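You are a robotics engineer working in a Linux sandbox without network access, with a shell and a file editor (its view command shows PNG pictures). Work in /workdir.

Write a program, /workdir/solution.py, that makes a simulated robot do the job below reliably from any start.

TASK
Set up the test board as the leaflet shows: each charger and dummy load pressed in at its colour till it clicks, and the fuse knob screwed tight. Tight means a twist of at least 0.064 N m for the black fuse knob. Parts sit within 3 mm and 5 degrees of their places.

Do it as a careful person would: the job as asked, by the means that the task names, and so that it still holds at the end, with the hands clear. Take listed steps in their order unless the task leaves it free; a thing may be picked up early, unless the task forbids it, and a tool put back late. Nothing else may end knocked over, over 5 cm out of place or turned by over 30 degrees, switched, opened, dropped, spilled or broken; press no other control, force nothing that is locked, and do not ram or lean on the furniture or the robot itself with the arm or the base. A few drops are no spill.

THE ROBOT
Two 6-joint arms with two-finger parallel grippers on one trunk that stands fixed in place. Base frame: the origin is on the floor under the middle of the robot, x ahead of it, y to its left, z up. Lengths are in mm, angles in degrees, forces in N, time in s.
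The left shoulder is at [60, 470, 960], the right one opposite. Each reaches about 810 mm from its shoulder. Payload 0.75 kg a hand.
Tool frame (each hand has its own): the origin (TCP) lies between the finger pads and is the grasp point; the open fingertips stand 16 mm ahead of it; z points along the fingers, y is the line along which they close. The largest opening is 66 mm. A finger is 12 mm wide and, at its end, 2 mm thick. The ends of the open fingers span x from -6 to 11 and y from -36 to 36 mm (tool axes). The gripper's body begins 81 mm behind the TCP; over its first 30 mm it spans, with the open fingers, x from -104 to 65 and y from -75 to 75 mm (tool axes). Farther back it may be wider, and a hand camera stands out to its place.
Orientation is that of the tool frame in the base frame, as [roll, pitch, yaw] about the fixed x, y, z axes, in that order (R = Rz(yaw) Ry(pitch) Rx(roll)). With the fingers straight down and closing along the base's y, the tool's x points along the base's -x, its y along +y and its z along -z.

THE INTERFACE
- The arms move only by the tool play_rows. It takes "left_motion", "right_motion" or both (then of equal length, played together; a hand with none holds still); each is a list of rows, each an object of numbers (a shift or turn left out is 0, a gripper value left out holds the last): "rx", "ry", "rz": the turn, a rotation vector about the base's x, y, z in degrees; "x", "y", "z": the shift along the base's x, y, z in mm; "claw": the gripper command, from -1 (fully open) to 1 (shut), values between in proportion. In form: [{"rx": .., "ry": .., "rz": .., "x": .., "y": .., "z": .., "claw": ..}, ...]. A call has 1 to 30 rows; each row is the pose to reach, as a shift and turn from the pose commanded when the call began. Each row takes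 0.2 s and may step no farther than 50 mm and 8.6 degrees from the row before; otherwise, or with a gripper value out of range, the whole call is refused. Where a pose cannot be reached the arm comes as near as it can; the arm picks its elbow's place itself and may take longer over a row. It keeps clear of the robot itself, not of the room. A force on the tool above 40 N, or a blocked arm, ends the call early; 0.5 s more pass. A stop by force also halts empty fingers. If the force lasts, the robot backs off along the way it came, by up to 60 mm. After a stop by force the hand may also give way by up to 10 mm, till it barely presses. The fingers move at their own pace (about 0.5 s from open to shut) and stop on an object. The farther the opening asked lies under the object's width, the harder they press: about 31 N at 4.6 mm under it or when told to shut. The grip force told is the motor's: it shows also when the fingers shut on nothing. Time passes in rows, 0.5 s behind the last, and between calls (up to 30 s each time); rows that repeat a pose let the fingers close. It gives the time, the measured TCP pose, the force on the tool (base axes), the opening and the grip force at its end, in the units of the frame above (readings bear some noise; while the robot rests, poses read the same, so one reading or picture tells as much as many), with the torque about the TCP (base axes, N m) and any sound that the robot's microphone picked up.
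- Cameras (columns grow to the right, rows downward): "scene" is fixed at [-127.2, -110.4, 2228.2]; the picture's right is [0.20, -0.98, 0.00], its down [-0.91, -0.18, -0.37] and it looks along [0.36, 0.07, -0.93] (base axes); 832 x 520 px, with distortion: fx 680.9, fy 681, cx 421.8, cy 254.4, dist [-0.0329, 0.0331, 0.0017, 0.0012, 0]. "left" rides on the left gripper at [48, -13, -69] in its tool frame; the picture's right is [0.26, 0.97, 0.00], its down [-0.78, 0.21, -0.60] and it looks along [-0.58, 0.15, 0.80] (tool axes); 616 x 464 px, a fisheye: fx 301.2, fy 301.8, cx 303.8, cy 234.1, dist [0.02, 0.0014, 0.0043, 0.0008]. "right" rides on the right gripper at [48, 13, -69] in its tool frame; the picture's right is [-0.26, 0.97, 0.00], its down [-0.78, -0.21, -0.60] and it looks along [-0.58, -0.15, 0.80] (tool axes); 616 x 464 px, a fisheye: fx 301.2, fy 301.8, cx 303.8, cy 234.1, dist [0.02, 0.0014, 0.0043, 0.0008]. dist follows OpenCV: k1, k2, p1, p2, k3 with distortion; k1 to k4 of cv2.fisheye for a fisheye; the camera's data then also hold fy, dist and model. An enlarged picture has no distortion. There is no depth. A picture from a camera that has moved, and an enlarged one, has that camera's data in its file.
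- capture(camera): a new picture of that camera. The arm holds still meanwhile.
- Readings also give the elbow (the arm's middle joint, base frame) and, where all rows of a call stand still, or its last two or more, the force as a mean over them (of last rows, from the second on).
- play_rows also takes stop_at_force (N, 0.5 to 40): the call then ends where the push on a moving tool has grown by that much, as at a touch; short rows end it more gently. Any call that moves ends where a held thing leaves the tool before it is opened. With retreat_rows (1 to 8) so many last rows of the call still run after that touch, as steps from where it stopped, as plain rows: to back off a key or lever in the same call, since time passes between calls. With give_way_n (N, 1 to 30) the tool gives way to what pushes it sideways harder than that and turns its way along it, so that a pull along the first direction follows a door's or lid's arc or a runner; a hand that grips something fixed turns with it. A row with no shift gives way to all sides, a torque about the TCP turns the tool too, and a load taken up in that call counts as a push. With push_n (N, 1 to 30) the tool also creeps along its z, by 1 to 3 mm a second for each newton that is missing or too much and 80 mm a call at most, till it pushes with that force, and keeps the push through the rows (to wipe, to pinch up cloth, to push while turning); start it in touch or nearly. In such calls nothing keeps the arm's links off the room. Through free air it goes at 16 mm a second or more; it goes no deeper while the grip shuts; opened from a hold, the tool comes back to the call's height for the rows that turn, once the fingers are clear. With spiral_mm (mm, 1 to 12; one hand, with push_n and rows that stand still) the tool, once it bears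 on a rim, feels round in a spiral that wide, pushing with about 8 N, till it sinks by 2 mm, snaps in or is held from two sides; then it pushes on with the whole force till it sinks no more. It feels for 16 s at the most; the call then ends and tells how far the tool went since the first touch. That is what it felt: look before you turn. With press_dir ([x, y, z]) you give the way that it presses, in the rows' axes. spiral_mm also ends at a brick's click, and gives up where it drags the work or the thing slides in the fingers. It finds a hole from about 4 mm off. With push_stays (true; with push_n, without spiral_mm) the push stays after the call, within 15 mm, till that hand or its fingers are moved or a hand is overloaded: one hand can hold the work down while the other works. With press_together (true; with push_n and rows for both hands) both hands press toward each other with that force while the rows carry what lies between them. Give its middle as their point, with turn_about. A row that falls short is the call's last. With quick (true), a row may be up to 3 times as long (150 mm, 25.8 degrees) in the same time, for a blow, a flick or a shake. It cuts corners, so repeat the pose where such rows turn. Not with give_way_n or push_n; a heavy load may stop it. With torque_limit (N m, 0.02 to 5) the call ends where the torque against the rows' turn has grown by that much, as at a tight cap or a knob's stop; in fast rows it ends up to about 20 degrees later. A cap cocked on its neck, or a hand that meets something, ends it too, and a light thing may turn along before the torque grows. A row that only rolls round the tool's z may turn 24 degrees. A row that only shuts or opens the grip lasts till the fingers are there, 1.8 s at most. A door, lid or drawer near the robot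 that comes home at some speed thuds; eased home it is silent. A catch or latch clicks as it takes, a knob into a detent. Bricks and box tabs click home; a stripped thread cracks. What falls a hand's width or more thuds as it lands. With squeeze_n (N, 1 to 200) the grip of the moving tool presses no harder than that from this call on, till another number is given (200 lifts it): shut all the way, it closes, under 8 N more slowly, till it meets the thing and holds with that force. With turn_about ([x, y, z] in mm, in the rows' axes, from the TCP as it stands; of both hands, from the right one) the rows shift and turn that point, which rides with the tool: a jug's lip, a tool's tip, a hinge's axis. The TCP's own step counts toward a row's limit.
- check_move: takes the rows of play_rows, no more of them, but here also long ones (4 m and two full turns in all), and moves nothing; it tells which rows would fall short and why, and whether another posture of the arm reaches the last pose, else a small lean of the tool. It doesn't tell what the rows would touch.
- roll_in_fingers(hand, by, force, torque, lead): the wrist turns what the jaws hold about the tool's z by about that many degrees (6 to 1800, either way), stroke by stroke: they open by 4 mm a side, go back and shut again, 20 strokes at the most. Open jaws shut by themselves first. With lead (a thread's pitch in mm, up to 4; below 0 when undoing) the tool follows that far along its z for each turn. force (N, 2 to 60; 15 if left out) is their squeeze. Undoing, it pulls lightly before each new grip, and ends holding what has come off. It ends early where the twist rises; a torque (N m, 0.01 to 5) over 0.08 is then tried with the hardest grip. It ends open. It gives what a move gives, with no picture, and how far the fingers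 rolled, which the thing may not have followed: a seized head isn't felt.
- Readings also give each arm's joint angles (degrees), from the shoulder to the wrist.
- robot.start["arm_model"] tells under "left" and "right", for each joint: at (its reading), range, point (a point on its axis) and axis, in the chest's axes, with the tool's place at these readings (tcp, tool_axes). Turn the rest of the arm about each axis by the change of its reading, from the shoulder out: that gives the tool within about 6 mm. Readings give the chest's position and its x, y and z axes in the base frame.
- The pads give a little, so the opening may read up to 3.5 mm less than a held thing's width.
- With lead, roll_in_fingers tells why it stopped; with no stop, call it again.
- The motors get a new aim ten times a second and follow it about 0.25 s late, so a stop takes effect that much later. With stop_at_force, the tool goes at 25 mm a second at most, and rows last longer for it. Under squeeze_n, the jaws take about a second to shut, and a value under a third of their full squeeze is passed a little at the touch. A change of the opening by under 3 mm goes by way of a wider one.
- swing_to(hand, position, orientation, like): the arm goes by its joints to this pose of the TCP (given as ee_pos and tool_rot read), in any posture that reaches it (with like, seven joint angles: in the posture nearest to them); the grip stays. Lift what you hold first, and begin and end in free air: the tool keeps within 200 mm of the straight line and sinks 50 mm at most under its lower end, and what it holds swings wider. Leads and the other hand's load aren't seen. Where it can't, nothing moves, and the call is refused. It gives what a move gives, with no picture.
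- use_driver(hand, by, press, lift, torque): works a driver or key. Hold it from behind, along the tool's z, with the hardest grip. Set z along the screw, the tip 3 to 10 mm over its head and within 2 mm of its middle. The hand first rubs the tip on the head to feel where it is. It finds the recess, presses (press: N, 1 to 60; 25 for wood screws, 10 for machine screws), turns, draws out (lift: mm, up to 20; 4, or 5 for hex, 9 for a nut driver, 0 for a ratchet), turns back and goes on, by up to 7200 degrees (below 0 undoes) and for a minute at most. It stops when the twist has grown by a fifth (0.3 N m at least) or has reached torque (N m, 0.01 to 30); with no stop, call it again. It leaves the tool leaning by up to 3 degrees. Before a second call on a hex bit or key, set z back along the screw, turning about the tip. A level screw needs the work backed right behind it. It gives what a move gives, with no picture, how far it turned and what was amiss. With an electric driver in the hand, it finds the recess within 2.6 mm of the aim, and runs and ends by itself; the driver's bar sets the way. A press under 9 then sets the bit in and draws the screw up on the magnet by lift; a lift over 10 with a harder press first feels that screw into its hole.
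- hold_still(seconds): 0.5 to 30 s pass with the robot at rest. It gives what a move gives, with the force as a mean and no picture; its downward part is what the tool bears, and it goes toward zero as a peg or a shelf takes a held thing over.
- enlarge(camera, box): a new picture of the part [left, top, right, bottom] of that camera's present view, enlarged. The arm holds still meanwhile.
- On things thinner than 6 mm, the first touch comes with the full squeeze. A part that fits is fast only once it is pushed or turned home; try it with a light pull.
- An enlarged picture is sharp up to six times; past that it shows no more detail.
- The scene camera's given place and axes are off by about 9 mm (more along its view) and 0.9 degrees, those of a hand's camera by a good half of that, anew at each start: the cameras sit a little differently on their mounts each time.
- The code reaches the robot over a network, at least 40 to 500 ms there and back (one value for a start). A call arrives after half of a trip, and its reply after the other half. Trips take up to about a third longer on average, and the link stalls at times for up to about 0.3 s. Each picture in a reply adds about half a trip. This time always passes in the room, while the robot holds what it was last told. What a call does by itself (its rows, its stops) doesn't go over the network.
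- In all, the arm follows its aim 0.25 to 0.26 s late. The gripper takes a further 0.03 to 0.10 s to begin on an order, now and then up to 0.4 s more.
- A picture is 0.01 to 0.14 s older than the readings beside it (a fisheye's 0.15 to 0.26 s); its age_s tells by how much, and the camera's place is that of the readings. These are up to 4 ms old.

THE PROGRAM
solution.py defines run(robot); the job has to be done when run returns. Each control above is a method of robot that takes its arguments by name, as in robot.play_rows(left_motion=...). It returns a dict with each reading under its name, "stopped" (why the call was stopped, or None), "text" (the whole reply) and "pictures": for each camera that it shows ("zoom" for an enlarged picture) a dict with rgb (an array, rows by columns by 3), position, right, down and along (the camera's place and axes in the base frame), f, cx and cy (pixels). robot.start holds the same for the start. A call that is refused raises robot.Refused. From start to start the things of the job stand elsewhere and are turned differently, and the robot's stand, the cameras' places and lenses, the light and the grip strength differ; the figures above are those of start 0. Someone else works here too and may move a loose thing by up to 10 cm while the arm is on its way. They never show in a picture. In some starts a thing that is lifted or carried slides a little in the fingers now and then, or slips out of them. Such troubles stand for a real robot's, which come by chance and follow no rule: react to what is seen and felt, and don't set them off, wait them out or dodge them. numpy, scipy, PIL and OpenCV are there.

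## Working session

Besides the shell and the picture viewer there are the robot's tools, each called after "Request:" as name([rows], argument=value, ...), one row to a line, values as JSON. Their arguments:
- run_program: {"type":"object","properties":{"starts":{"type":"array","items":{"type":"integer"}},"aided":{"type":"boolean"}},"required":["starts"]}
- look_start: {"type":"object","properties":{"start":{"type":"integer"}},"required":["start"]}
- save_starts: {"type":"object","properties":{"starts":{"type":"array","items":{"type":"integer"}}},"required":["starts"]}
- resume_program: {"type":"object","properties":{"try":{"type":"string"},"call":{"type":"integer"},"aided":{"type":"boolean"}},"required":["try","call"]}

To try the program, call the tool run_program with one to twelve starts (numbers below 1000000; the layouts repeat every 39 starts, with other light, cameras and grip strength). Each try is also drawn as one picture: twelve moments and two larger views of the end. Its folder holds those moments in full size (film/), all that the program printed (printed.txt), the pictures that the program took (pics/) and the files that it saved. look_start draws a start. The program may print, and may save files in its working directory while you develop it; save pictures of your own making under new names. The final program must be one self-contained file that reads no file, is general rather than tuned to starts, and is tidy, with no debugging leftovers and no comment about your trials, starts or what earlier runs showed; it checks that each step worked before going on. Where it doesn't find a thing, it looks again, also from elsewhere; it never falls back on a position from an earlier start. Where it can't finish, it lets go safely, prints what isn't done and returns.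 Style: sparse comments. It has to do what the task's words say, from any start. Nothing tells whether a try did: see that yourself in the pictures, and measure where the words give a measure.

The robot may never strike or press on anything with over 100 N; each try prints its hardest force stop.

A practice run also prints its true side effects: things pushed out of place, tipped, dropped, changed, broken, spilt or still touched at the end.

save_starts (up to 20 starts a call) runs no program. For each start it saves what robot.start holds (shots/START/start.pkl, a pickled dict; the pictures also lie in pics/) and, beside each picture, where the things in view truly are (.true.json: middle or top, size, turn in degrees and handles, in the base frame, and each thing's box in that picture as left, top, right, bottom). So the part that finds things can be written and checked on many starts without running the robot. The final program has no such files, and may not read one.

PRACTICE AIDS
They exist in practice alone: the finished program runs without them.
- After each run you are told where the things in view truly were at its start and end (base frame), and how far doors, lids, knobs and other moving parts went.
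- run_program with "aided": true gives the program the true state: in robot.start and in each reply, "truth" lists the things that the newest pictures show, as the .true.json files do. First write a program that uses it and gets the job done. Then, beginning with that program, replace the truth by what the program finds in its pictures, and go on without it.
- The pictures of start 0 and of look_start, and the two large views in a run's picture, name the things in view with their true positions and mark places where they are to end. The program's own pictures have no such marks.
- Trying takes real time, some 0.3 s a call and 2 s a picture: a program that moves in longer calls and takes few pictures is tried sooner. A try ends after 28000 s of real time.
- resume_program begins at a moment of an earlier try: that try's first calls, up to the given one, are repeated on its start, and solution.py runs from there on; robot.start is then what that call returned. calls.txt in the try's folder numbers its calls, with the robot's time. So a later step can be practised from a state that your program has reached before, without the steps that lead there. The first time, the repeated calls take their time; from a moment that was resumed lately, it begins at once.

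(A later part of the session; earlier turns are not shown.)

```bash
cd /workdir/dev; cat src/f_bench.py src/g_plan.py
```

```text
# ---------------------------------------------------------------- the bench

GRID_LOW, GRID_HIGH, CELL = np.array([0.0, -800]), np.array([1000.0, 900]), 2.0
GRID = np.stack(np.meshgrid(*(np.arange(a, b, CELL) for a, b in zip(GRID_LOW, GRID_HIGH)), [TABLE], indexing="ij"), -1)[:, :, 0]
BLOCK_HALF, BLOCK_TOP = np.array([75.0, 100]), TABLE + 26
BLOCK_BOX = corners((*-BLOCK_HALF, -26), (*BLOCK_HALF, 0))
ROLL_TOP = TABLE + 48
ROLL_BOX = np.vstack([circle(Z * z, 60.5, 24)[:, :3] for z in (0, -48)])


def paint_block(x, y):
    inner = (np.abs(x) < BLOCK_HALF[0]) & (np.abs(y) < BLOCK_HALF[1])
    ring = (np.abs(x) < BLOCK_HALF[0] + 24) & (np.abs(y) < BLOCK_HALF[1] + 24) & ~inner
    return {"block": inner / inner.sum() - ring / ring.sum(), "bench": (ring / ring.sum() - inner / inner.sum()) / 2}


def paint_roll(x, y):
    ring = np.abs(np.hypot(x, y) - 52) < 8
    rest = (np.hypot(x, y) < 76) & ~ring
    return {"yellow": ring / ring.sum() - rest / rest.sum() / 2}


def cells(points):
    index = np.clip(np.round((points[..., :2] - GRID_LOW) / CELL).astype(int), 0, np.array(GRID.shape[:2]) - 1)
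    return index[..., 0], index[..., 1]


def footprint(points):
    out = np.zeros(GRID.shape[:2], np.uint8)
    outline = cv2.convexHull(((points[:, :2] - GRID_LOW) / CELL)[:, ::-1].astype(np.float32))
    return cv2.fillConvexPoly(out, np.round(outline * 8).astype(np.int32), 1, shift=3) > 0


class Relief:
    """Heights over the bench, grown sideways by several margins."""

    def __init__(self, heights, margins=(2, 4, 6, 10), above=2.5):
        self.margins = np.array(margins)
        self.layers = np.dstack([cv2.dilate(heights, disc(m / CELL)) for m in margins]) + np.float32(above)

    def room(self, tools, points):
        """The widest margin that the points keep at each tool pose, or 0."""
        if not tools.size:
            return np.zeros(tools.shape[:-2])
        rows = np.moveaxis(tools[..., :3, :], -2, 0).reshape(3, -1, 4).astype(np.float32)
        x, y, z = rows @ np.vstack([points.T, np.ones(len(points))]).astype(np.float32)
        under = cv2.remap(self.layers, (y - float(GRID_LOW[1])) / CELL, (x - float(GRID_LOW[0])) / CELL, cv2.INTER_NEAREST,
                          borderMode=cv2.BORDER_REPLICATE).reshape(z.shape + (-1,))
        return np.max([(z > under[..., k]).all(1) * m for k, m in enumerate(self.margins)], 0).reshape(tools.shape[:-2])


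class Bench:
    """Where the things are, and which parts of the bench have been seen bare."""

    def __init__(self):
        self.board, self.blocks, self.roll = None, [], None
        self.parts = [Part(kind, colour) for kind in (CHARGER, LOAD) for colour in COLOURS] + [Part(KNOB, "black")]
        self.seen, self.bare = np.zeros((2,) + GRID.shape[:2], bool)
        self.clutter, self.ground, self.misses = 105, None, {}
        self.grasps = {kind: Grasps(kind) for kind in SPOTS}

    def mounted(self):
        return [part for part in self.parts if part.done]

    def set_board(self, T):
        for part in self.mounted():
            part.T = T @ inv(self.board) @ part.T
        self.board = T

    def solids(self, without=()):
        """The convex pieces of all known things."""
        found = [apply(T, BLOCK_BOX) for T in self.blocks]
        found += [apply(T, box) for T, box, name in ((self.board, BOARD_BOX, "board"), (self.roll, ROLL_BOX, "roll"))
                  if T is not None and name not in without]
        return found + [apply(part.T, piece) for part in self.parts if part.T is not None and not part.held and part not in without
                        for piece in (part.kind.body, part.kind.stem_box)]

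    def find_blocks(self, views):
        edges, fits = rectangle((0, 0, 0), BLOCK_HALF, 4, 5), []
        for view in views:
            for place, score in TopView(view, BLOCK_TOP, (150, -600), (900, 700), 5.0).matches(paint_block, 160, np.arange(0, 180, 5.0), 3):
                if score > 0.6:
                    T = flat_pose(place[0], place[1], BLOCK_TOP, place[2])
                    fits.append(fit_edges([view], lambda eye: edges, T, (12, 8, 5, 3, 2), (15, 15, 0.5, 0.3, 0.3, 6)))
        found = []
        for T in [fit.T for fit in sorted(fits, key=Fit.merit, reverse=True) if fit.merit() > 0.4 * len(edges)] + self.blocks:
            if all(gap(T, other)[0] > 150 for other in found):
                found.append(T)
        self.blocks = found[:2]

    def find_roll(self, views):
        found = [TopView(view, ROLL_TOP, (150, -600), (900, 800), 3.0).matches(paint_roll, 78, np.zeros(1), 1)[0] for view in views]
        place, score = max(found, key=lambda item: item[1])
        if score > 0.45:
            self.roll = flat_pose(place[0], place[1], ROLL_TOP, 0)

    def levels(self, view, pixel):
        """The levels on which something that shows at a pixel may rest, and whether they have holes."""
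        found, covered = [], False
        for T, half in [(T, BLOCK_HALF) for T in self.blocks] + [(self.board, BOARD_HALF)]:
            outside = (np.abs(apply(inv(T), view.on_level(pixel, T[2, 3] + 20))[:2]) - half).max()
            found += [(T[2, 3], True)] * int(outside < 8)
            covered |= outside < -25
        return found + [(TABLE, False)] * int(not covered)

    def patches(self, view, part):
        """The middles of the patches of colour that could be this part."""
        mask = (view.material(part.colour) & (view.hidden == 0)).astype(np.uint8)
        mask = cv2.morphologyEx(mask, cv2.MORPH_OPEN, disc(max(1, 1.3 * view.bench_scale)))
        ground = view.material("bench").copy()
        for solid in self.solids():
            ground |= view.mask(solid) > 0
        count, labels, stats, middles = cv2.connectedComponentsWithStats(mask)
        for k in range(1, count):
            scale = view.scale(view.on_level(middles[k], TABLE + 25))
            if part.kind.areas[0] < stats[k, cv2.CC_STAT_AREA] / scale ** 2 < part.kind.areas[1] and view.ray(middles[k])[2] < -0.4:
                distance = cv2.distanceTransform((labels != k).astype(np.uint8), cv2.DIST_L2, 3) / scale
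                ring = (distance > 5) & (distance < 14)
                if ground[ring].sum() > 0.45 * (ground | (view.hidden == 0))[ring].sum():
                    yield middles[k]

    def uncluttered(self, view):
        """The same view without the colours of the board, the tape roll and the parts already mounted, and without sheen on black."""
        view = copy.copy(view)
        view.material("bench")
        board = view.mask(apply(self.board, BOARD_BOX * 1.02)) > 0
        print_ = sum(view.mask(apply(self.board, corners(s - (27, 46, 0), s + (27, -26, 0)))) for s in SOCKETS.values()) > 0
        view.masks = {name: mask & ~(board if name in ("white", "black") else print_) for name, mask in view.masks.items()}
        if self.roll is not None:
            for name in ("yellow", "white", "black"):
                view.masks[name] &= view.mask(apply(self.roll, ROLL_BOX * 1.04)) == 0
        for part in self.parts:
            if part.done:
                view.masks[part.colour] &= view.mask(apply(part.T, part.kind.body * 1.15)) == 0
        black = (view.masks["black"] & (view.hidden == 0)).astype(np.uint8)
        view.masks["black"] = cv2.morphologyEx(black, cv2.MORPH_CLOSE, disc(min(6 * view.bench_scale, 30))) > 0
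        return view

    def leads(self, views, parts):
        """What could be the parts in the views, as (score, part, fit), the likeliest first."""
        found = []
        for view in map(self.uncluttered, views):
            for part in parts:
                for pixel in self.patches(view, part):
                    score, fit = recognise(view, part, pixel, self.levels(view, pixel))
                    if score > 0.7:
                        shown = view.free(view.project(apply(fit.T, part.kind.shell))).mean()
                        found.append((score - 1 + shown, part, fit))
        return sorted(found, key=lambda lead: -lead[0])

    def observe(self, views):
        """Takes in wide views. Parts that stand plainly in a block are known from them; the rest get leads."""
        self.find_blocks(views)
        self.find_roll(views)
        parts, placed = [part for part in self.parts if not part.done and not part.held], []
        for score, part, fit in self.leads(views, parts):
            middle = apply(fit.T, part.kind.middle)
            if any(other.colour == part.colour and norm(middle - spot) < 32 for other, spot in placed):
                continue
            first = all(other is not part for other, _ in placed)
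            placed.append((part, middle))
            if first and part.sure and score > 1.45 and 10 < norm(middle - apply(part.T, part.kind.middle)) < 160:
                part.sure = False
            if first and not part.sure:
                part.T, part.sunk, part.leads = fit.T, fit.sunk, []
                part.sure = fit.sunk and score > 1.45 and fit.T[2, 3] < BLOCK_TOP + 3
            part.leads += [fit.T] * (not part.sure and len(part.leads) < 4)
        for view in views:
            self.note_bare(view)

    def confirm(self, view, part):
        """Finds a part in a close view, in whatever way it rests."""
        leads = self.leads([view], [part])
        part.sure = bool(leads) and leads[0][0] > 1.35
        if part.sure:
            part.T, part.sunk, part.leads = leads[0][2].T, leads[0][2].sunk, []

    def refine(self, view, part):
        """Corrects a part's pose in a close view; if it isn't there, it may be elsewhere in the picture."""
        view = self.uncluttered(view)
        sigma = (6, 6, 1, 1.2, 1.2, 8) if np.abs(part.T[2, :3]).max() > 0.99 else (6, 6, 3, 5, 5, 8)
        fit = max((fit_part(view, part, T, not part.sunk, sigma=sigma) for T in (part.T, align(view, part, [part.T], 14)[0][1])), key=Fit.merit)
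        tint = align(view, part, [fit.T], 2)[0][0]
        if fit.share + tint > 1.45 or (fit.share > 0.78 and tint > 0.15 and gap(fit.T, part.T)[0] < 6):
            part.T = fit.T
        else:
            self.confirm(view, part)

    def shows(self, view, part):
        """Whether a mounted part can be made out in its seat."""
        view = copy.copy(view)
        for other in self.mounted():
            if other is not part and (other.colour != part.colour or other.kind is LOAD) and \
                    norm(apply(other.T, other.kind.middle) - view.eye) < norm(apply(part.T, part.kind.middle) - view.eye):
                view.hide(apply(other.T, other.kind.body))
        fit = max((fit_edges([view], lambda eye: part.kind.plain_edges(eye, False), shifted(part.T, Z * rise), (5, 3, 2, 2),
                             (1.2, 1.2, 0.6, 1, 1, 1)) for rise in (0, 2, 4)), key=Fit.merit)
        trace('shows', part.name, fit.share, fit.count, (fit.T - part.T)[:3, 3])
        return fit.share > (0.68 if part.kind is KNOB else 0.55) and fit.count > 45

    def note_bare(self, view):
        known = np.zeros_like(view.hidden)
        for solid in self.solids():
            known |= view.mask(solid)
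        known = cv2.dilate(known, disc(2 + 4 * view.bench_scale))
        pixels = view.project(GRID)
        seen = view.free(pixels) & ((GRID - view.eye) @ view.T[:3, 2] > 10)
        self.seen, self.ground = self.seen | seen, None
        self.bare |= seen & (sample((view.material("bench") | known).astype(np.uint8), pixels) > 0)

    def surroundings(self):
        """What isn't known counts as tall, and as rising farther back, where it joins the things behind and beside the bench."""
        unknown = cv2.morphologyEx((~self.bare).astype(np.uint8), cv2.MORPH_OPEN, disc(3)) > 0
        labels = ndimage.label(unknown)[0]
        x, y = GRID[..., 0], GRID[..., 1]
        tall = (labels == labels[-1, 0]) & unknown & ((x > 600) | (y > 560) | (self.seen & (x > 330)))
        slope = np.clip(2 * CELL * cv2.distanceTransform(tall.astype(np.uint8), cv2.DIST_L2, 3), self.clutter, 320)
        rise = np.select([tall & (y > 600), tall, x < 185, unknown & (x > 290)], [2000, slope, 95, 55], unknown * 6.0)
        return (TABLE + rise).astype(np.float32)

    def heights(self, without=()):
        if self.ground is None:
            self.ground = self.surroundings()
        heights = self.ground.copy()
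        for solid in self.solids(without):
            covered = footprint(solid)
            np.maximum(heights, solid[:, 2].max(), out=heights, where=covered, casting="unsafe")
        return heights

# ---------------------------------------------------------------- grasps

GAPS = (14.0, 8.0)              # how much wider than the part the fingers open
LEANS = (0, 12, 24, 34, 41, 48, 55, 70, 90, 110, 125, 135, 143)     # of the hand against the part's axis
SPOTS = {CHARGER: [(28, 3), (34, 5), (21, 4), (38, 6), (13, 4), (7, 5)],        # where the pads touch: how high, and how far aside
         LOAD: [(23, 1), (26, 4), (29, 2)], KNOB: [(10, 0), (12.5, 3), (6, 2)]}
STEEPEST = 56                   # the most that the hand leans at the board


def rate(arm, tools, spans, relief):
    """How good it is to bring the hand down to tool poses around things of these spans, and how far to open it."""
    tilt = np.degrees(np.arccos(np.clip(-tools[..., 2, 2], -1, 1)))
    able = (tilt < 64) & (np.abs(tools[..., 2, 1]) < 0.22)
    slack, opening, merit = np.zeros(able.shape), np.zeros(able.shape), np.full(able.shape, -np.inf)
    slack[able] = np.minimum(arm.slack(tools[able]), arm.slack(pose(Z * 45) @ tools[able]) + 2)
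    for span, (rank, extra) in itertools.product(np.unique(spans), enumerate(GAPS)):
        index = np.nonzero((slack > 1) & (spans == span) & (merit < 2 - rank) & (span + extra < OPEN + 3))
        room = relief.room(tools[index], hand_points(span + extra))
        value = np.where(room > 0, np.interp(room, (2, 4, 6, 10), (0, 1.6, 2.3, 2.8)) - 0.9 * rank, -np.inf)
        opening[index] = np.where(value > merit[index], min(span + extra, OPEN), opening[index])
        merit[index] = np.maximum(value, merit[index])
    return merit + np.interp(slack, (1, 6, 16), (0, 1.5, 2.5)) - (tilt / 42) ** 2, opening


class Grasps:
    """The ways to hold a kind of part. Those that don't fit the board serve to move the part to a better place."""

    def __init__(self, kind, random=None):
        """With a random generator, the grasps that don't fit the board are varied a little."""
        self.kind, self.random, found = kind, random, []
        for axis, lean, flip in itertools.product([X, Y][:1 if kind is KNOB else 2], LEANS, (1, -1)):
            for rank, (height, aside) in enumerate(SPOTS[kind]):
                point = Z * height + np.cross(axis, Z) * aside * (lean > 20)
                nearest = lean > 30 and rank in ((0, 1) if lean < 120 else (0, len(SPOTS[kind]) - 1))
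                for skew in (0, -12, 12, -22, 22, -32, 32) if nearest else (0,):
                    fits = lean < STEEPEST and height > kind.height * 0.45 and not skew
                    found.append(self.entry(axis * flip, rot(axis * lean) @ -Z, point, skew, fits, lean, 0.35 * rank + abs(skew) / 9))
        if kind is CHARGER:
            for lean, flip, aside, skew in itertools.product((0, -20, 20, -35, 35, -42, 42, -48, 48), (1, -1), (0, -8, 8), (0, -15, 15)):
                point = np.array([aside, 9 + abs(lean) / 18, kind.height / 2])
                found.append(self.entry(Z * flip, rot(Z * lean) @ -Y, point, skew, False, 90, 2 + abs(aside) / 12 + abs(skew) / 9))
        self.held, self.taking, self.width, self.span, self.fits, self.lean, self.quality = map(np.array, zip(*found))
        self.holding = np.linalg.inv(self.held)
        self.turns = np.array([pose(R=spin(2, yaw)) for yaw in range(0, 360, 15 if kind is KNOB else 180)])

    def entry(self, y, z, point, skew, fits, lean, flaw):
        """A skewed hand turns the lying part as the fingers close."""
        if self.random is not None and not fits:
            z, skew = rot(y * self.random.uniform(-6, 6)) @ z, skew + self.random.uniform(-6, 6)
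            point = point + np.cross(y, self.random.uniform(-2, 2, 3))
        R = np.array([np.cross(y, z), y, z]).T
        tool = pose(point - R @ PAD, R)
        taking = turned(tool, skew * (Y if y[2] else np.cross(y, Z)), point)
        width, span = (2 * np.abs(apply(inv(T), self.kind.body)[:, 1]).max() for T in (tool, taking))
        hides_stem = fits and tool[2, 0] > 0.05
        return inv(tool), taking, round(width), round(span), fits, lean, 0.6 - 3 * hides_stem - flaw

    def merits(self, arm, T, relief, wanted, taking=False, near=None):
        """For each wanted grasp of a part at T: the merit, tool pose and opening of the best way to apply it."""
        chosen = np.nonzero(wanted)[0]
        tools = T @ self.turns @ (self.taking if taking else self.holding)[chosen, None]
        merit, opening = rate(arm, tools, (self.span if taking else self.width)[chosen, None], relief)
        if near is not None:
            merit -= 1.5 * norm(norm(tools[..., :3, :3] - near[:3, :3]))
        out = np.full(len(wanted), -np.inf), np.zeros((len(wanted), 4, 4)), np.zeros(len(wanted))
        for whole, values in zip(out, (merit, tools, opening)):
            whole[chosen] = values[np.arange(len(chosen)), merit.argmax(1)]
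        return out


@dataclass
class Plan:
    """How to take a part; onward rates each grasp for what follows, which may be a stopover on the bench."""
    merit: float
    arm: Arm = None
    grasp: int = 0
    tool: np.ndarray = None
    opening: float = 0.0
    onward: np.ndarray = None
    stopover: np.ndarray = None


def levelled(part):
    """The pose of a part that rests flat, freed of its small errors in tilt and height, and the latter error."""
    T, k = part.T, np.abs(part.T[2, :3]).argmax()
    if abs(T[2, k]) > 0.997:
        T = turned(T, turn_onto(T[:3, k] * np.sign(T[2, k]), Z), apply(T, part.kind.middle))
    low = apply(T, part.kind.hull)[:, 2].min() - TABLE
    error = Z * low * (abs(low) < 4 and not part.sunk)
    return shifted(T, -error), error


class Planner:
    """Chooses grasps for one part among the things as they stand."""

    def __init__(self, bench, arms, part, near=None):
        self.bench, self.arms, self.part, self.grasps = bench, arms, part, bench.grasps[part.kind]
        self.relief = Relief(bench.heights([part]), above=1.5)
        T, self.error = levelled(part)
        self.picks = {arm: self.grasps.merits(arm, T, self.relief, self.grasps.lean >= 0, True, near) for arm in arms}

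    def seats(self, arm):
        return self.grasps.merits(arm, self.bench.board @ self.part.seat, self.relief, self.grasps.fits)[0]

    def best(self, arm, onward, stopover=None):
        merit, tools, openings = self.picks[arm]
        total = merit + onward + self.grasps.quality - self.bench.misses.get((self.part, arm), 0)
        k = total.argmax()
        return Plan(total[k], arm, k, shifted(tools[k], self.error), openings[k], onward, stopover)

    def direct(self):
        return max((self.best(arm, self.seats(arm)) for arm in self.arms), key=lambda plan: plan.merit)

    def stopovers(self, random, count, upright=False):
        """Poses in which the part would rest well clear of everything else."""
        kind = self.part.kind
        free = ndimage.distance_transform_edt(self.relief.layers[..., 0] < TABLE + 4) * CELL
        free[(GRID[..., 0] < 280) | (GRID[..., 0] > 640) | (np.abs(GRID[..., 1]) > 480)] = 0
        spots = GRID[free >= min(60, free.max() - 8)]
        for spot in spots[random.integers(len(spots), size=count)]:
            axis = Z if upright else Y if kind is not KNOB and random.random() < 0.3 else X
            R = spin(2, random.uniform(0, 360)) @ rot(90 * axis)
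            yield pose(spot - R @ kind.middle + Z * (R[2] @ kind.middle - (kind.hull @ R[2]).min()), R)

    def indirect(self, random, count=160):
        """The best way to lay the part down so that it can then be taken to the board."""
        grasps, plans = self.grasps, [Plan(-np.inf)]
        seats = {arm: self.seats(arm) for arm in self.arms}
        for T in self.stopovers(random, count // 3 if self.part.kind is KNOB else count):
            later = max((grasps.merits(arm, T, self.relief, seats[arm] > -np.inf)[0] + seats[arm] + grasps.quality).max()
                        for arm in self.arms)
            for arm in self.arms if later > -np.inf else []:
                laying = grasps.merits(arm, T, self.relief, self.picks[arm][0] > -np.inf)[0]
                plans.append(self.best(arm, laying + 1.5 * later, T))
        return max(plans, key=lambda plan: plan.merit)

    def target(self, arm, poses):
        """The best of the poses for the part as the arm now holds it, with the opening to let go of it; or None."""
        poses = (np.array(poses)[:, None] @ self.grasps.turns).reshape(-1, 4, 4)
        tools = poses @ inv(arm.held)
        merit, opening = rate(arm, tools, np.array(arm.span), self.relief)
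        k = np.argmax(merit - 0.5 * norm(norm(tools[:, :3, :3] - arm.tool[:3, :3])))
        return (poses[k], opening[k]) if merit[k] > -np.inf else None


def screwing_tools(turns):
    """Upright tool poses over the knob, in the board's frame; at no turn the hand's taller side faces the loads."""
    return np.array([pose(FUSE + Z * 21, spin(2, turn) @ rot(X * 180)) for turn in turns])
```

```bash
cd /workdir/dev; cat src/j_job.py
```

```text
# ---------------------------------------------------------------- the job

PATIENCE = 8                    # failures allowed for each part
MOST_TOWS = 8
FUSE_LENGTH = 11.0              # of the knob's stem, up to its thread
THREAD = 4.0                    # how far the knob sinks as it is screwed in
FULL_TURN = 720                 # the degrees that this takes at least
TIGHT = 0.075                   # N m over the twist of the free-running knob; 0.064 is asked for
KNOB_SQUEEZE = 12               # so light that the fingers slip on the knob once it is well tight
PUSHES = {CHARGER: (13, 25), LOAD: (9, 21), KNOB: (4, 4)}       # N, at least and at most
FINGERTIP = np.array([5.0, 0, 16.5])


class Job(Surveyor):
    def __init__(self, robot):
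        super().__init__(robot)
        self.tows, self.placed_for, self.current = 0, None, None
        self.screwed, self.twists, self.tight = 0, [], False

    # The board

    def haul(self, arm, handle, route):
        """Draws the gripped board along a route, leading the soft joints by as much force as it proves to need."""
        bench = self.bench
        hold, extra, stride, clicks = inv(bench.board) @ arm.tool, -Z * 3, 10, arm.clicks
        for _ in range(len(route) // 2 + 8):
            here = apply(bench.board, handle)
            length = min(stride, norm(route[-1] - here))
            if length < 6:
                return
            ahead = route[norm(route - here).argmin():]
            way = unit(next((point for point in ahead[1:] if norm(point - here) > stride), route[-1]) - here)
            boards = towed(bench.board, handle, here + np.linspace(0, length, int(length / 5) + 2)[:, None] * way)
            path, commands = arm.joints(boards @ hold), []
            for q, board in zip(path, boards):
                strain = arm.strain(towing_force(board, handle, way) + extra, apply(board @ hold, PAD), q)
                commands.append(q + strain + arm.lead(q, np.clip(10 * unit(path[-1] - path[0]) + strain / 2, -1, 1)))
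            ramp = np.linspace(arm.command, commands[0], int(np.abs(commands[0] - arm.command).max() / 1.5) + 2)[1:]
            stopped, pad = arm.play(list(ramp) + commands[1:] + commands[-1:]), apply(arm.tool, PAD)
            miss = (apply(boards[-1] @ hold, PAD) - pad) * (1, 1, 0)
            bench.set_board(towed(bench.board, handle, here + way * length - miss))
            trace('haul', place_of(bench.board), miss, extra, arm.command - arm.q, arm.width)
            if stopped or not 31 < arm.width < 40:
                raise Trouble("the board does not follow")
            if arm.clicks < clicks:
                return
            give = arm.jacobian(arm.q, pad)[:2] @ np.array([arm.strain(axis, pad) for axis in (X, Y)]).T
            extra[:2] = np.clip(extra[:2] + 0.7 * np.linalg.solve(give + 0.5 * np.eye(2), miss[:2]), -10, 10)
            stride = 40 if miss @ way < 0.6 * length else 10

    def reseat(self, arm, back):
        """Presses the gripped charger down and back upright, since towing pries it up a little."""
        arm.relax()
        self.press(arm, apply(arm.tool, PAD), (18, 26), arm.clicks + self.unlatched(), 0.5 * back - Z)

    def place_board(self, parts):
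        """Tows the board by a mounted charger, if need be, to where the arms can do the work on these parts."""
        while self.tows < MOST_TOWS and any(part.colour in HANDLES for part in self.bench.mounted()):
            tow = Placing(self.bench, self.arms, parts).search(self.random)
            if tow is None:
                return
            arm, tool, width = tow.arm, self.bench.board @ tow.hold, 2 * CHARGER.half[0]
            trace('tow', tow.cost, tow.part.name, arm.side, len(tow.route), tow.route[0], tow.route[-1], tow.hold[2, 2])
            self.tows += 1
            try:
                self.travel(arm, arm.joints(shifted(tool, Z * 70)), width + GAPS[1] + 2)
                self.take(arm, tow.part, tool, width + GAPS[1] + 2, [width])
                try:
                    self.haul(arm, SOCKETS[tow.part.colour], tow.route)
                    self.reseat(arm, unit(tow.route[-2] - tow.route[-1]))
                finally:
                    arm.let_go(width + GAPS[1] + 2)
            except Trouble as trouble:
                print("Towing failed:", trouble)
                self.recover()
            trace('expected', place_of(self.bench.board))
            self.find_board()
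            trace('found', place_of(self.bench.board))

    # Taking and laying down

    def take(self, arm, part, tool, opening, widths):
        """Lowers the fingers from above a tool pose and closes them on the part, which should be of a width between these."""
        above = shifted(tool, Z * 32)
        arm.move(shifted(tool, Z * max(arm.tool[2, 3] - tool[2, 3] - 4, 44)), width=opening)
        arm.move(above, 10)
        arm.settle(above, within=(1.2, 3))
        arm.move(shifted(tool, Z * 2), 6)
        miss = arm.settle(tool, tries=5)
        if miss > 2.8:
            raise Trouble("the fingers did not get down around the " + part.name)
        arm.grip(0)
        trace('gripped', part.name, arm.side, miss, arm.width, widths, arm.q)
        if not min(widths) - 4.5 < arm.width < max(widths) + 2:
            arm.grip(opening)
            raise Trouble("the fingers did not close on the " + part.name)

    def fetch(self, part, plan):
        """Looks from above the grasp and takes the part; returns the plan used, or None if the part has been moved."""
        bench, arm, grasps = self.bench, plan.arm, self.bench.grasps[part.kind]
        back = plan.tool[:3, 2] * (-1, -1, 0)
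        shifts = np.array([Z * rise + back * away for rise in (50, 70, 95, 125) for away in (0, 35, 70, 110)])
        looks = np.array([shifted(plan.tool, shift) for shift in shifts])
        clear = (Relief(bench.heights(), (4,), 6).room(looks, hand_points(OPEN)) > 0) & (arm.slack(looks) > 0)
        merit = arm.sight(looks, apply(part.T, shell(part.kind.low - 6, part.kind.high + 6, 8))) + 2 * clear - norm(shifts) / 600
        misses = bench.misses.setdefault((part, arm), np.zeros(len(grasps.lean)))
        misses[plan.grasp] += 1
        self.travel(arm, arm.joints(looks[np.argmax(merit + self.random.normal(0, 0.06 * part.failures, len(looks)))]), OPEN)
        before = part.T
        bench.refine(arm.look(apply(part.T, corners(part.kind.low + part.kind.tip - 22, part.kind.high + 22))), part)
        trace('refined', part.name, part.sure, gap(before, part.T))
        if not part.sure:
            raise Trouble("the " + part.name + " is no longer where it was")
        misses[plan.grasp] -= 1
        planned, plan = plan, Planner(bench, [arm], part, plan.tool).best(arm, plan.onward, plan.stopover)
        if plan.merit == -np.inf or np.any(np.array(gap(plan.tool, planned.tool)) > (20, 30)):
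            return None
        misses[plan.grasp] += 1
        part.sure, part.leads = False, [part.T]
        self.take(arm, part, plan.tool, plan.opening, (grasps.width[plan.grasp], grasps.span[plan.grasp]))
        trace('plan', grasps.lean[plan.grasp], plan.merit, plan.stopover is not None)
        astray = inv(arm.tool) @ plan.tool
        astray = turned(pose((apply(astray, PAD) - PAD) * (1, 0, 1)), rotvec(astray[:3, :3]) * Y, PAD)
        arm.part, arm.held, arm.span, part.held = part, astray @ grasps.held[plan.grasp], round(arm.width + 1), True
        arm.lift()
        return plan

    def check_grip(self, arm):
        if arm.width < arm.span - 6:
            raise Trouble("the " + arm.part.name + " has slipped out")

    def look_at_held(self, arm, more):
        """Finds how the part sits between the fingers, in a picture that also shows some more points."""
        part = arm.part
        view = arm.look(np.vstack([apply(arm.tool @ arm.held, corners(part.kind.low + part.kind.tip - 6, part.kind.high + 6)), more]))
        self.check_grip(arm)
        fit = fit_held(view, part, arm.tool, arm.held)
        trace('held', part.name, fit.share, fit.count, (inv(arm.tool) @ fit.T - arm.held)[:3, 3], rotvec((inv(arm.tool) @ fit.T)[:3, :3] @ arm.held[:3, :3].T))
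        if fit.share > 0.45:
            arm.held = inv(arm.tool) @ fit.T
        for piece in (part.kind.body, part.kind.stem_box):
            view.hide(apply(arm.tool @ arm.held, piece), 5)
        return view

    def release(self, arm, opening):
        part, arm.part = arm.part, None
        part.T = arm.tool @ arm.held
        part.held, part.leads = False, [part.T]
        arm.let_go(opening)

    def lay_down(self, arm, stopover=None):
        part = arm.part
        planner = Planner(self.bench, [], part)
        choices = [[stopover]] * (stopover is not None) + [list(planner.stopovers(self.random, 80, up)) for up in (False, True)]
        target = next(filter(None, (planner.target(arm, poses) for poses in choices)), None)
        if target is None:
            raise Trouble("there is no place to lay down the " + part.name)
        rest, opening = target
        tool = rest @ inv(arm.held)
        self.travel(arm, arm.joints(shifted(tool, Z * 45)))
        self.look_at_held(arm, rest[None, :3, 3])
        tool = (planner.target(arm, [rest]) or (tool @ arm.held,))[0] @ inv(arm.held)
        lowest = min(apply(tool @ arm.held, part.kind.hull)[:, 2].min(), apply(tool, hand_points(arm.span))[:, 2].min())
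        arm.move(shifted(tool, Z * (TABLE + 10 - lowest)), 10)
        arm.move(shifted(tool, Z * (TABLE + 0.5 - lowest)), 4)
        self.release(arm, opening)
        self.bench.misses = {key: misses for key, misses in self.bench.misses.items() if key[0] is not part}

    # Mounting

    def find_seat(self, view, part):
        """Where the part's seat is, as seen in a close view."""
        bench = self.bench
        base = next((other for other in bench.parts if other.kind is CHARGER and other.colour == part.colour), None)
        for other in bench.mounted():
            if other is not base:
                view.hide(apply(other.T, other.kind.body), 8)
        if part.kind is LOAD:
            guesses = base.T, align(view, base, [base.T], 8)[0][1]
            fit = max((fit_part(view, base, T, False, sigma=(4, 4, 0.8, 0.5, 0.5, 1)) for T in guesses), key=Fit.merit)
            board = fit.T @ inv(base.T) @ bench.board
        else:
            fit = max((fit_board(view, bench.board, rough, sigma=(4, 4, 0.8, 0.4, 0.4, 0.6)) for rough in (False, True)), key=Fit.merit)
            board = fit.T
        trace('seat', fit.share, fit.count, (board @ part.seat - bench.board @ part.seat)[:3, 3], rotvec(board[:3, :3] @ bench.board[:3, :3].T))
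        if fit.share < 0.55 or fit.count < 25 or gap(board @ part.seat, bench.board @ part.seat)[0] > 9:
            self.find_board()
            raise Trouble("the seat of the " + part.name + " was not where it should be")
        return board @ part.seat

    def unlatched(self):
        """How many mounted plugs have come loose: each one clicks as it takes and pops as it gives way."""
        return sum(part.kind is not KNOB for part in self.bench.mounted()) - sum(arm.clicks for arm in self.arms)

    def press(self, arm, point, forces, clicks, way=-Z):
        """Presses with the least of the forces, then harder till the arm has heard so many clicks in all; tells whether it has."""
        base, ramp = arm.command.copy(), list(np.arange(0, forces[0], 2.5)[1:])
        for force in range(forces[0], forces[1] + 1, 4):
            if arm.play([base + arm.strain(way * f, point) for f in ramp + [force] * 3]) or arm.clicks >= clicks:
                break
            ramp = []
        trace('pressed', force, arm.clicks >= clicks)
        return arm.clicks >= clicks

    def vantage(self, arm, entry, seat):
        """A tool pose over the entry from which the held part doesn't hide its seat."""
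        marks = apply(seat, rectangle((0, 0, 0), (18, 12), 0, 6)[:, :3])
        shifts = np.array(list(itertools.product((0, -30, 30), (0, -20, 20, -40, 40), (25, 45, 70)))) @ self.bench.board[:3, :3].T
        ways = np.array([[shifted(entry, shift * (share, share, 1)) for shift in shifts] for share in (1, 0.66, 0.33)])
        clear = (Relief(self.bench.heights(), (6,), 8).room(ways, arm.outline(arm.width)) > 0) & (arm.slack(ways) > 0)
        return ways[0, np.argmax(np.minimum(arm.sight(ways[0], marks, arm.width), 0.7) - norm(shifts) / 160 + 2 * clear.all(0))]

    def plug_in(self, arm, seat, entry):
        """Leads the held part's stem into its hole and presses the part home."""
        part, kind, clicks = arm.part, arm.part.kind, arm.clicks
        sweep = arm.jacobian(arm.q, seat[:3, 3])[:3, 1]
        glide, depth = sweep / sweep[2], kind.stem - THREAD * (kind is KNOB)
        hover = shifted(entry, glide * 4.5 + self.random.normal(0, 0.25 * min(part.failures, 3), 3) * (1, 1, 0))

        def tip():
            return apply(inv(seat) @ arm.tool @ arm.held, kind.tip)

        def enter(level):
            """Passes a rim by a turn of the shoulder alone, so that no other joint's friction can spoil the aim."""
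            miss = arm.settle(shifted(hover, -Z * level), apply(arm.held, kind.tip), (0.5, 2.2), 1.3, 12, glide)
            trace('hover', miss, tip(), arm.q)
            if miss > 4:
                raise Trouble("the " + part.name + " could not be lined up")
            arm.go([arm.q + np.eye(6)[1] * (tip()[2] + level + 3) / -sweep[2] * share for share in (0.3, 0.6, 1)], learn=False)
            trace('in', tip())

        def sink(level):
            arm.go(arm.straight(shifted(arm.tool, -Z * (tip()[2] + level)), 3), learn=False)
            trace('down', level, tip())

        over, above = shifted(hover, Z * max(arm.tool[2, 3] - hover[2, 3], 17)), shifted(hover, Z * 14)
        arm.go(np.vstack([arm.straight(over, 14), arm.straight(above, 14, over), arm.straight(shifted(hover, Z), 5, above)]))
        enter(0)
        sink(min(depth, 8))
        if tip()[2] > -3 and (kind is not LOAD or norm(tip()[:2]) > 3):
            raise Trouble("the " + part.name + " did not find its hole")
        if kind is KNOB:
            enter(FUSE_LENGTH)
        if kind is not LOAD:
            sink(depth)
        clicked = self.press(arm, seat[:3, 3], PUSHES[kind], clicks + 1)
        trace('home', clicked, tip())
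        self.check_grip(arm)
        if not (tip()[2] < 2.5 - depth if kind is KNOB else clicked):
            raise Trouble("the " + part.name + " did not go home")

    def insert(self, arm):
        """Puts the held part into its seat, or lays it down if it can't get there as it is held."""
        part, kind = arm.part, arm.part.kind
        planner, seat, looked = Planner(self.bench, [], part), self.bench.board @ part.seat, None
        for _ in range(3):
            target = planner.target(arm, [seat])
            if target is None:
                return self.lay_down(arm)
            seat, opening = target
            entry = shifted(seat, Z * kind.stem) @ inv(arm.held)
            if looked is not None and np.all(np.array(gap(entry, looked)) < (12, 9)):
                break
            self.travel(arm, arm.joints(self.vantage(arm, entry, seat)))
            seat, looked = self.find_seat(self.look_at_held(arm, apply(seat, corners((-45, -45, 0), (45, 45, 0)))), part), entry
        else:
            raise Trouble("the " + part.name + " keeps shifting between the fingers")

        self.plug_in(arm, seat, entry)
        part.done = part.sure = part.sunk = True
        try:
            self.release(arm, opening)
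        finally:
            part.T = self.bench.board @ part.seat

    def press_home(self, part):
        """Presses on the top of a mounted part that may have come loose."""
        top, relief = apply(part.T, Z * part.kind.height), Relief(self.bench.heights([part]), above=4)
        tools = np.array([pose(top - R @ FINGERTIP, R) for R in itertools.starmap(
            tool_axes, itertools.product(range(0, 360, 20), range(0, 50, 8), (0, 180)))])
        merits = np.array([rate(arm, tools, np.array(-8), relief)[0] + 6 * -tools[:, 2, 2] for arm in self.arms])
        if merits.max() == -np.inf:
            raise Trouble("the " + part.name + " is out of reach")
        arm, tool = self.arms[merits.max(1).argmax()], tools[merits.max(0).argmax()]
        tool = shifted(tool, Z * (top[2] - apply(tool, hand_points(0))[:, 2].min()))
        self.travel(arm, arm.joints(shifted(tool, Z * 40)), 0)
        arm.move(shifted(tool, Z * 8), 8)
        arm.settle(shifted(tool, Z * 6), FINGERTIP)
        arm.move(tool, 3, learn=False)
        self.press(arm, top, (13, 21), arm.clicks + self.unlatched())
        arm.move(shifted(tool, Z * 50), 10, learn=False)

    def tighten(self, knob):
        """Screws the knob in by strokes of the wrist alone, till the fingers slip on it."""
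        turns = np.arange(42, -43, -6)
        tools = self.bench.board @ screwing_tools(turns)
        options = []
        for arm in self.arms:
            runs = ndimage.label((arm.slack(tools) > 1.5) & (arm.slack(pose(Z * 50) @ tools) > 0))[0]
            options += [(min(np.sum(runs == k), 10), arm.slack(tools[runs == k]).mean(), arm, runs == k) for k in range(1, runs.max() + 1)]
        count, _, arm, chosen = max(options + [(0, 0, None, None)], key=lambda option: option[:2])
        if count < 4:
            self.placed_for = None
            raise Trouble("the knob is out of reach")
        tool, stroke = tools[chosen][0], np.ptp(turns[chosen])
        self.travel(arm, arm.joints(shifted(tools[chosen][chosen.sum() // 2], Z * 55)), OPEN)
        view = arm.look(apply(knob.T, corners((-40, -40, 0), (40, 40, 18))))
        for other in self.bench.mounted():
            if other is not knob:
                view.hide(apply(other.T, other.kind.body), 8)
        fit = max((fit_part(view, knob, shifted(knob.T, Z * rise), False, sigma=(2, 2, 2, 1, 1, 1)) for rise in (0, THREAD)), key=Fit.merit)
        trace('knob', fit.share, fit.count, (fit.T - knob.T)[:3, 3], stroke, arm.side)
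        if fit.share < 0.4 or norm((fit.T - knob.T)[:2, 3]) > 5:
            self.find_board()
            raise Trouble("the knob was not seen in its holder")
        tool = shifted(tool, (fit.T - knob.T)[:3, 3] * (1, 1, 0))
        arm.move(shifted(tool, Z * 50), width=38)
        arm.move(shifted(tool, Z * 24), 8)
        arm.settle(shifted(tool, Z * 22), Z * 10, (1, 3))
        arm.move(shifted(tool, Z), 6)
        base, roll = None, np.eye(6)[5]
        try:
            for _ in range(max(FULL_TURN - self.screwed, 0) // stroke + 14):
                if base is None or gap(arm.tool, tool)[0] > 4:
                    arm.grip(38)
                    if arm.settle(tool, Z * 10, (0.7, 1.5), 1.2) > 3:
                        raise Trouble("the fingers did not get down around the knob")
                    base = arm.q + arm.lead(arm.q)
                turn = stroke if self.screwed + stroke < FULL_TURN else min(stroke, 30)
                start = base + roll * (stroke - turn) / 2
                steps = [(arm.command, 36), (start, 36), (start, 36), (start, 0), (start, 0)] + [(start + roll * turn, 0)] * 2
                if arm.play(*zip(*steps), squeeze_n=KNOB_SQUEEZE + 4 * (self.screwed > 1.4 * FULL_TURN)) or arm.width < 21:
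                    break
                self.screwed += turn
                self.twists.append((self.screwed, -arm.torque @ arm.tool[:3, 2]))
                trace('stroke', self.screwed, arm.width, self.twists[-1][1], (arm.command - arm.q)[5], arm.tool[:3, 3] - tool[:3, 3])
                free, late = ([twist for turned_by, twist in self.twists if (turned_by > FULL_TURN) == after] for after in (False, True))
                self.tight = len(late) >= 4 and np.mean(late[-4:]) > np.median(free) + TIGHT
                if self.tight:
                    break
        finally:
            arm.grip(38, squeeze_n=200)
        arm.lift()
        if not self.tight:
            raise Trouble("the knob did not get tight")

    # The order of the work

    def check_mounted(self):
        """Looks whether the topmost plug of each colour is still in its seat; any that isn't is to be mounted again."""
        view = self.find_board()
        for colour in COLOURS:
            for part in [part for part in self.bench.mounted()[::-1] if part.colour == colour]:
                if self.seated(part, view):
                    break
                print("The", part.name, "has left its seat.")
                part.done, part.sure, part.leads = False, False, []
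                self.arms[0].clicks += min(self.unlatched(), 0)

    def secure(self):
        """Presses the plugs home again, beginning with those nearest to the hand that was last at work."""
        hand = max(self.arms, key=lambda arm: norm(arm.q - PARKED)).tool[:3, 3]
        self.check_mounted()
        tops = {part.colour: part for part in self.bench.mounted() if part.kind is not KNOB}
        for part in sorted(tops.values(), key=lambda part: norm(part.T[:3, 3] - hand)):
            if self.unlatched() > 0:
                self.press_home(part)
        self.arms[0].clicks += self.unlatched()

    def recover(self):
        """Brings the hands up into free air after something went wrong."""
        for arm in self.arms:
            part = arm.part
            if part is not None:
                arm.grip(0)
                part.T = arm.tool @ arm.held
                if arm.width < arm.span - 6:
                    arm.part, part.held, part.sure, part.leads = None, False, False, []
                    part.T[2, 3] = TABLE
            if arm.tool[2, 3] < 900:
                start = arm.tool
                for rise in (12, 30, 55):
                    arm.follow(arm.straight(shifted(start, Z * rise), 8), learn=False)

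    def advance(self, parts):
        """Takes the next step with one of the parts."""
        bench = self.bench
        for arm in self.arms:
            if arm.part is not None:
                self.current = arm.part
                return self.insert(arm) if arm.part.failures % 4 < 3 else self.lay_down(arm)
        waiting = [part for part in bench.parts if not part.done and part.failures < PATIENCE]
        for self.current in sorted(waiting, key=lambda part: 0 if part.T is None else -part.T[1, 3]):
            self.find(self.current)
            if self.current.done:
                return
        self.current = max(parts, key=lambda part: -part.failures)
        stage = parts[0].kind, [part for part in bench.parts[:5] if part.done and part.colour in HANDLES]
        if self.placed_for != stage:
            self.placed_for = stage
            self.place_board(waiting)
        planners = [Planner(bench, self.arms, part) for part in parts]
        plans = [planner.direct() for planner in planners]
        if max(plan.merit for plan in plans) < 3:
            plans = [max(plan, planner.indirect(self.random), key=lambda p: p.merit - 16 * (p.stopover is not None))
                     for plan, planner in zip(plans, planners)]
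        plan, self.current = max(zip(plans, parts), key=lambda pair: pair[0].merit - 3 * pair[1].failures + HANDLES.get(pair[1].colour, 0) * (pair[1].kind is CHARGER))
        if plan.merit == -np.inf:
            self.placed_for, bench.clutter, bench.ground = None, max(bench.clutter - 35, 35), None
            bench.grasps[self.current.kind] = Grasps(self.current.kind, self.random)
            raise Trouble("there is no way to mount the " + self.current.name)
        plan = self.fetch(self.current, plan)
        if plan is None:
            self.current.failures += 0.3
        elif plan.stopover is None:
            self.insert(plan.arm)
        else:
            self.current.failures += 0.5
            self.lay_down(plan.arm, plan.stopover)

    def pending(self):
        """The parts of the leaflet's earliest step that isn't finished."""
        parts = self.bench.parts
        ready = [part for part in parts if not part.done and part.failures < PATIENCE and
                 (part.kind is not LOAD or parts[COLOURS.index(part.colour)].done)]
        return [part for part in ready if part.kind is ready[0].kind]

    def work(self):
        knob, prepared, checked, setbacks = self.bench.parts[-1], False, [], 0
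        for _ in range(150):
            self.current = None
            try:
                if not prepared:
                    self.prepare()
                    prepared = True
                elif self.unlatched() > 0 and not any(arm.part for arm in self.arms):
                    self.secure()
                elif self.pending():
                    self.advance(self.pending())
                elif knob.done and not self.tight and knob.failures < PATIENCE:
                    self.current = knob
                    if self.placed_for is None:
                        self.place_board([])
                    self.tighten(knob)
                elif checked != self.bench.mounted():
                    checked = self.bench.mounted()
                    self.check_mounted()
                else:
                    return
            except Trouble as trouble:
                print("Trying again:", trouble)
                if self.current is not None:
                    self.current.failures += 1
                elif (setbacks := setbacks + 1) > PATIENCE:
                    return
                self.recover()

    def finish(self):
        """Lays down what is still held, takes the hands away and tells how the job stands."""
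        for arm in sorted(self.arms, key=lambda arm: arm.part is None):
            for _ in range(3):
                try:
                    if arm.part is not None:
                        self.lay_down(arm)
                    if norm(arm.q - PARKED) > 8:
                        self.park(arm)
                except Trouble:
                    self.recover()
        undone = ["the " + part.name + " is not mounted" for part in self.bench.parts if not part.done]
        undone += ["the knob is not tight"] * (not self.tight)
        print("Not done: " + ", ".join(undone) if undone else "The board is set up.")


def run(robot):
    job = Job(robot)
    try:
        job.work()
    finally:
        job.finish()
```

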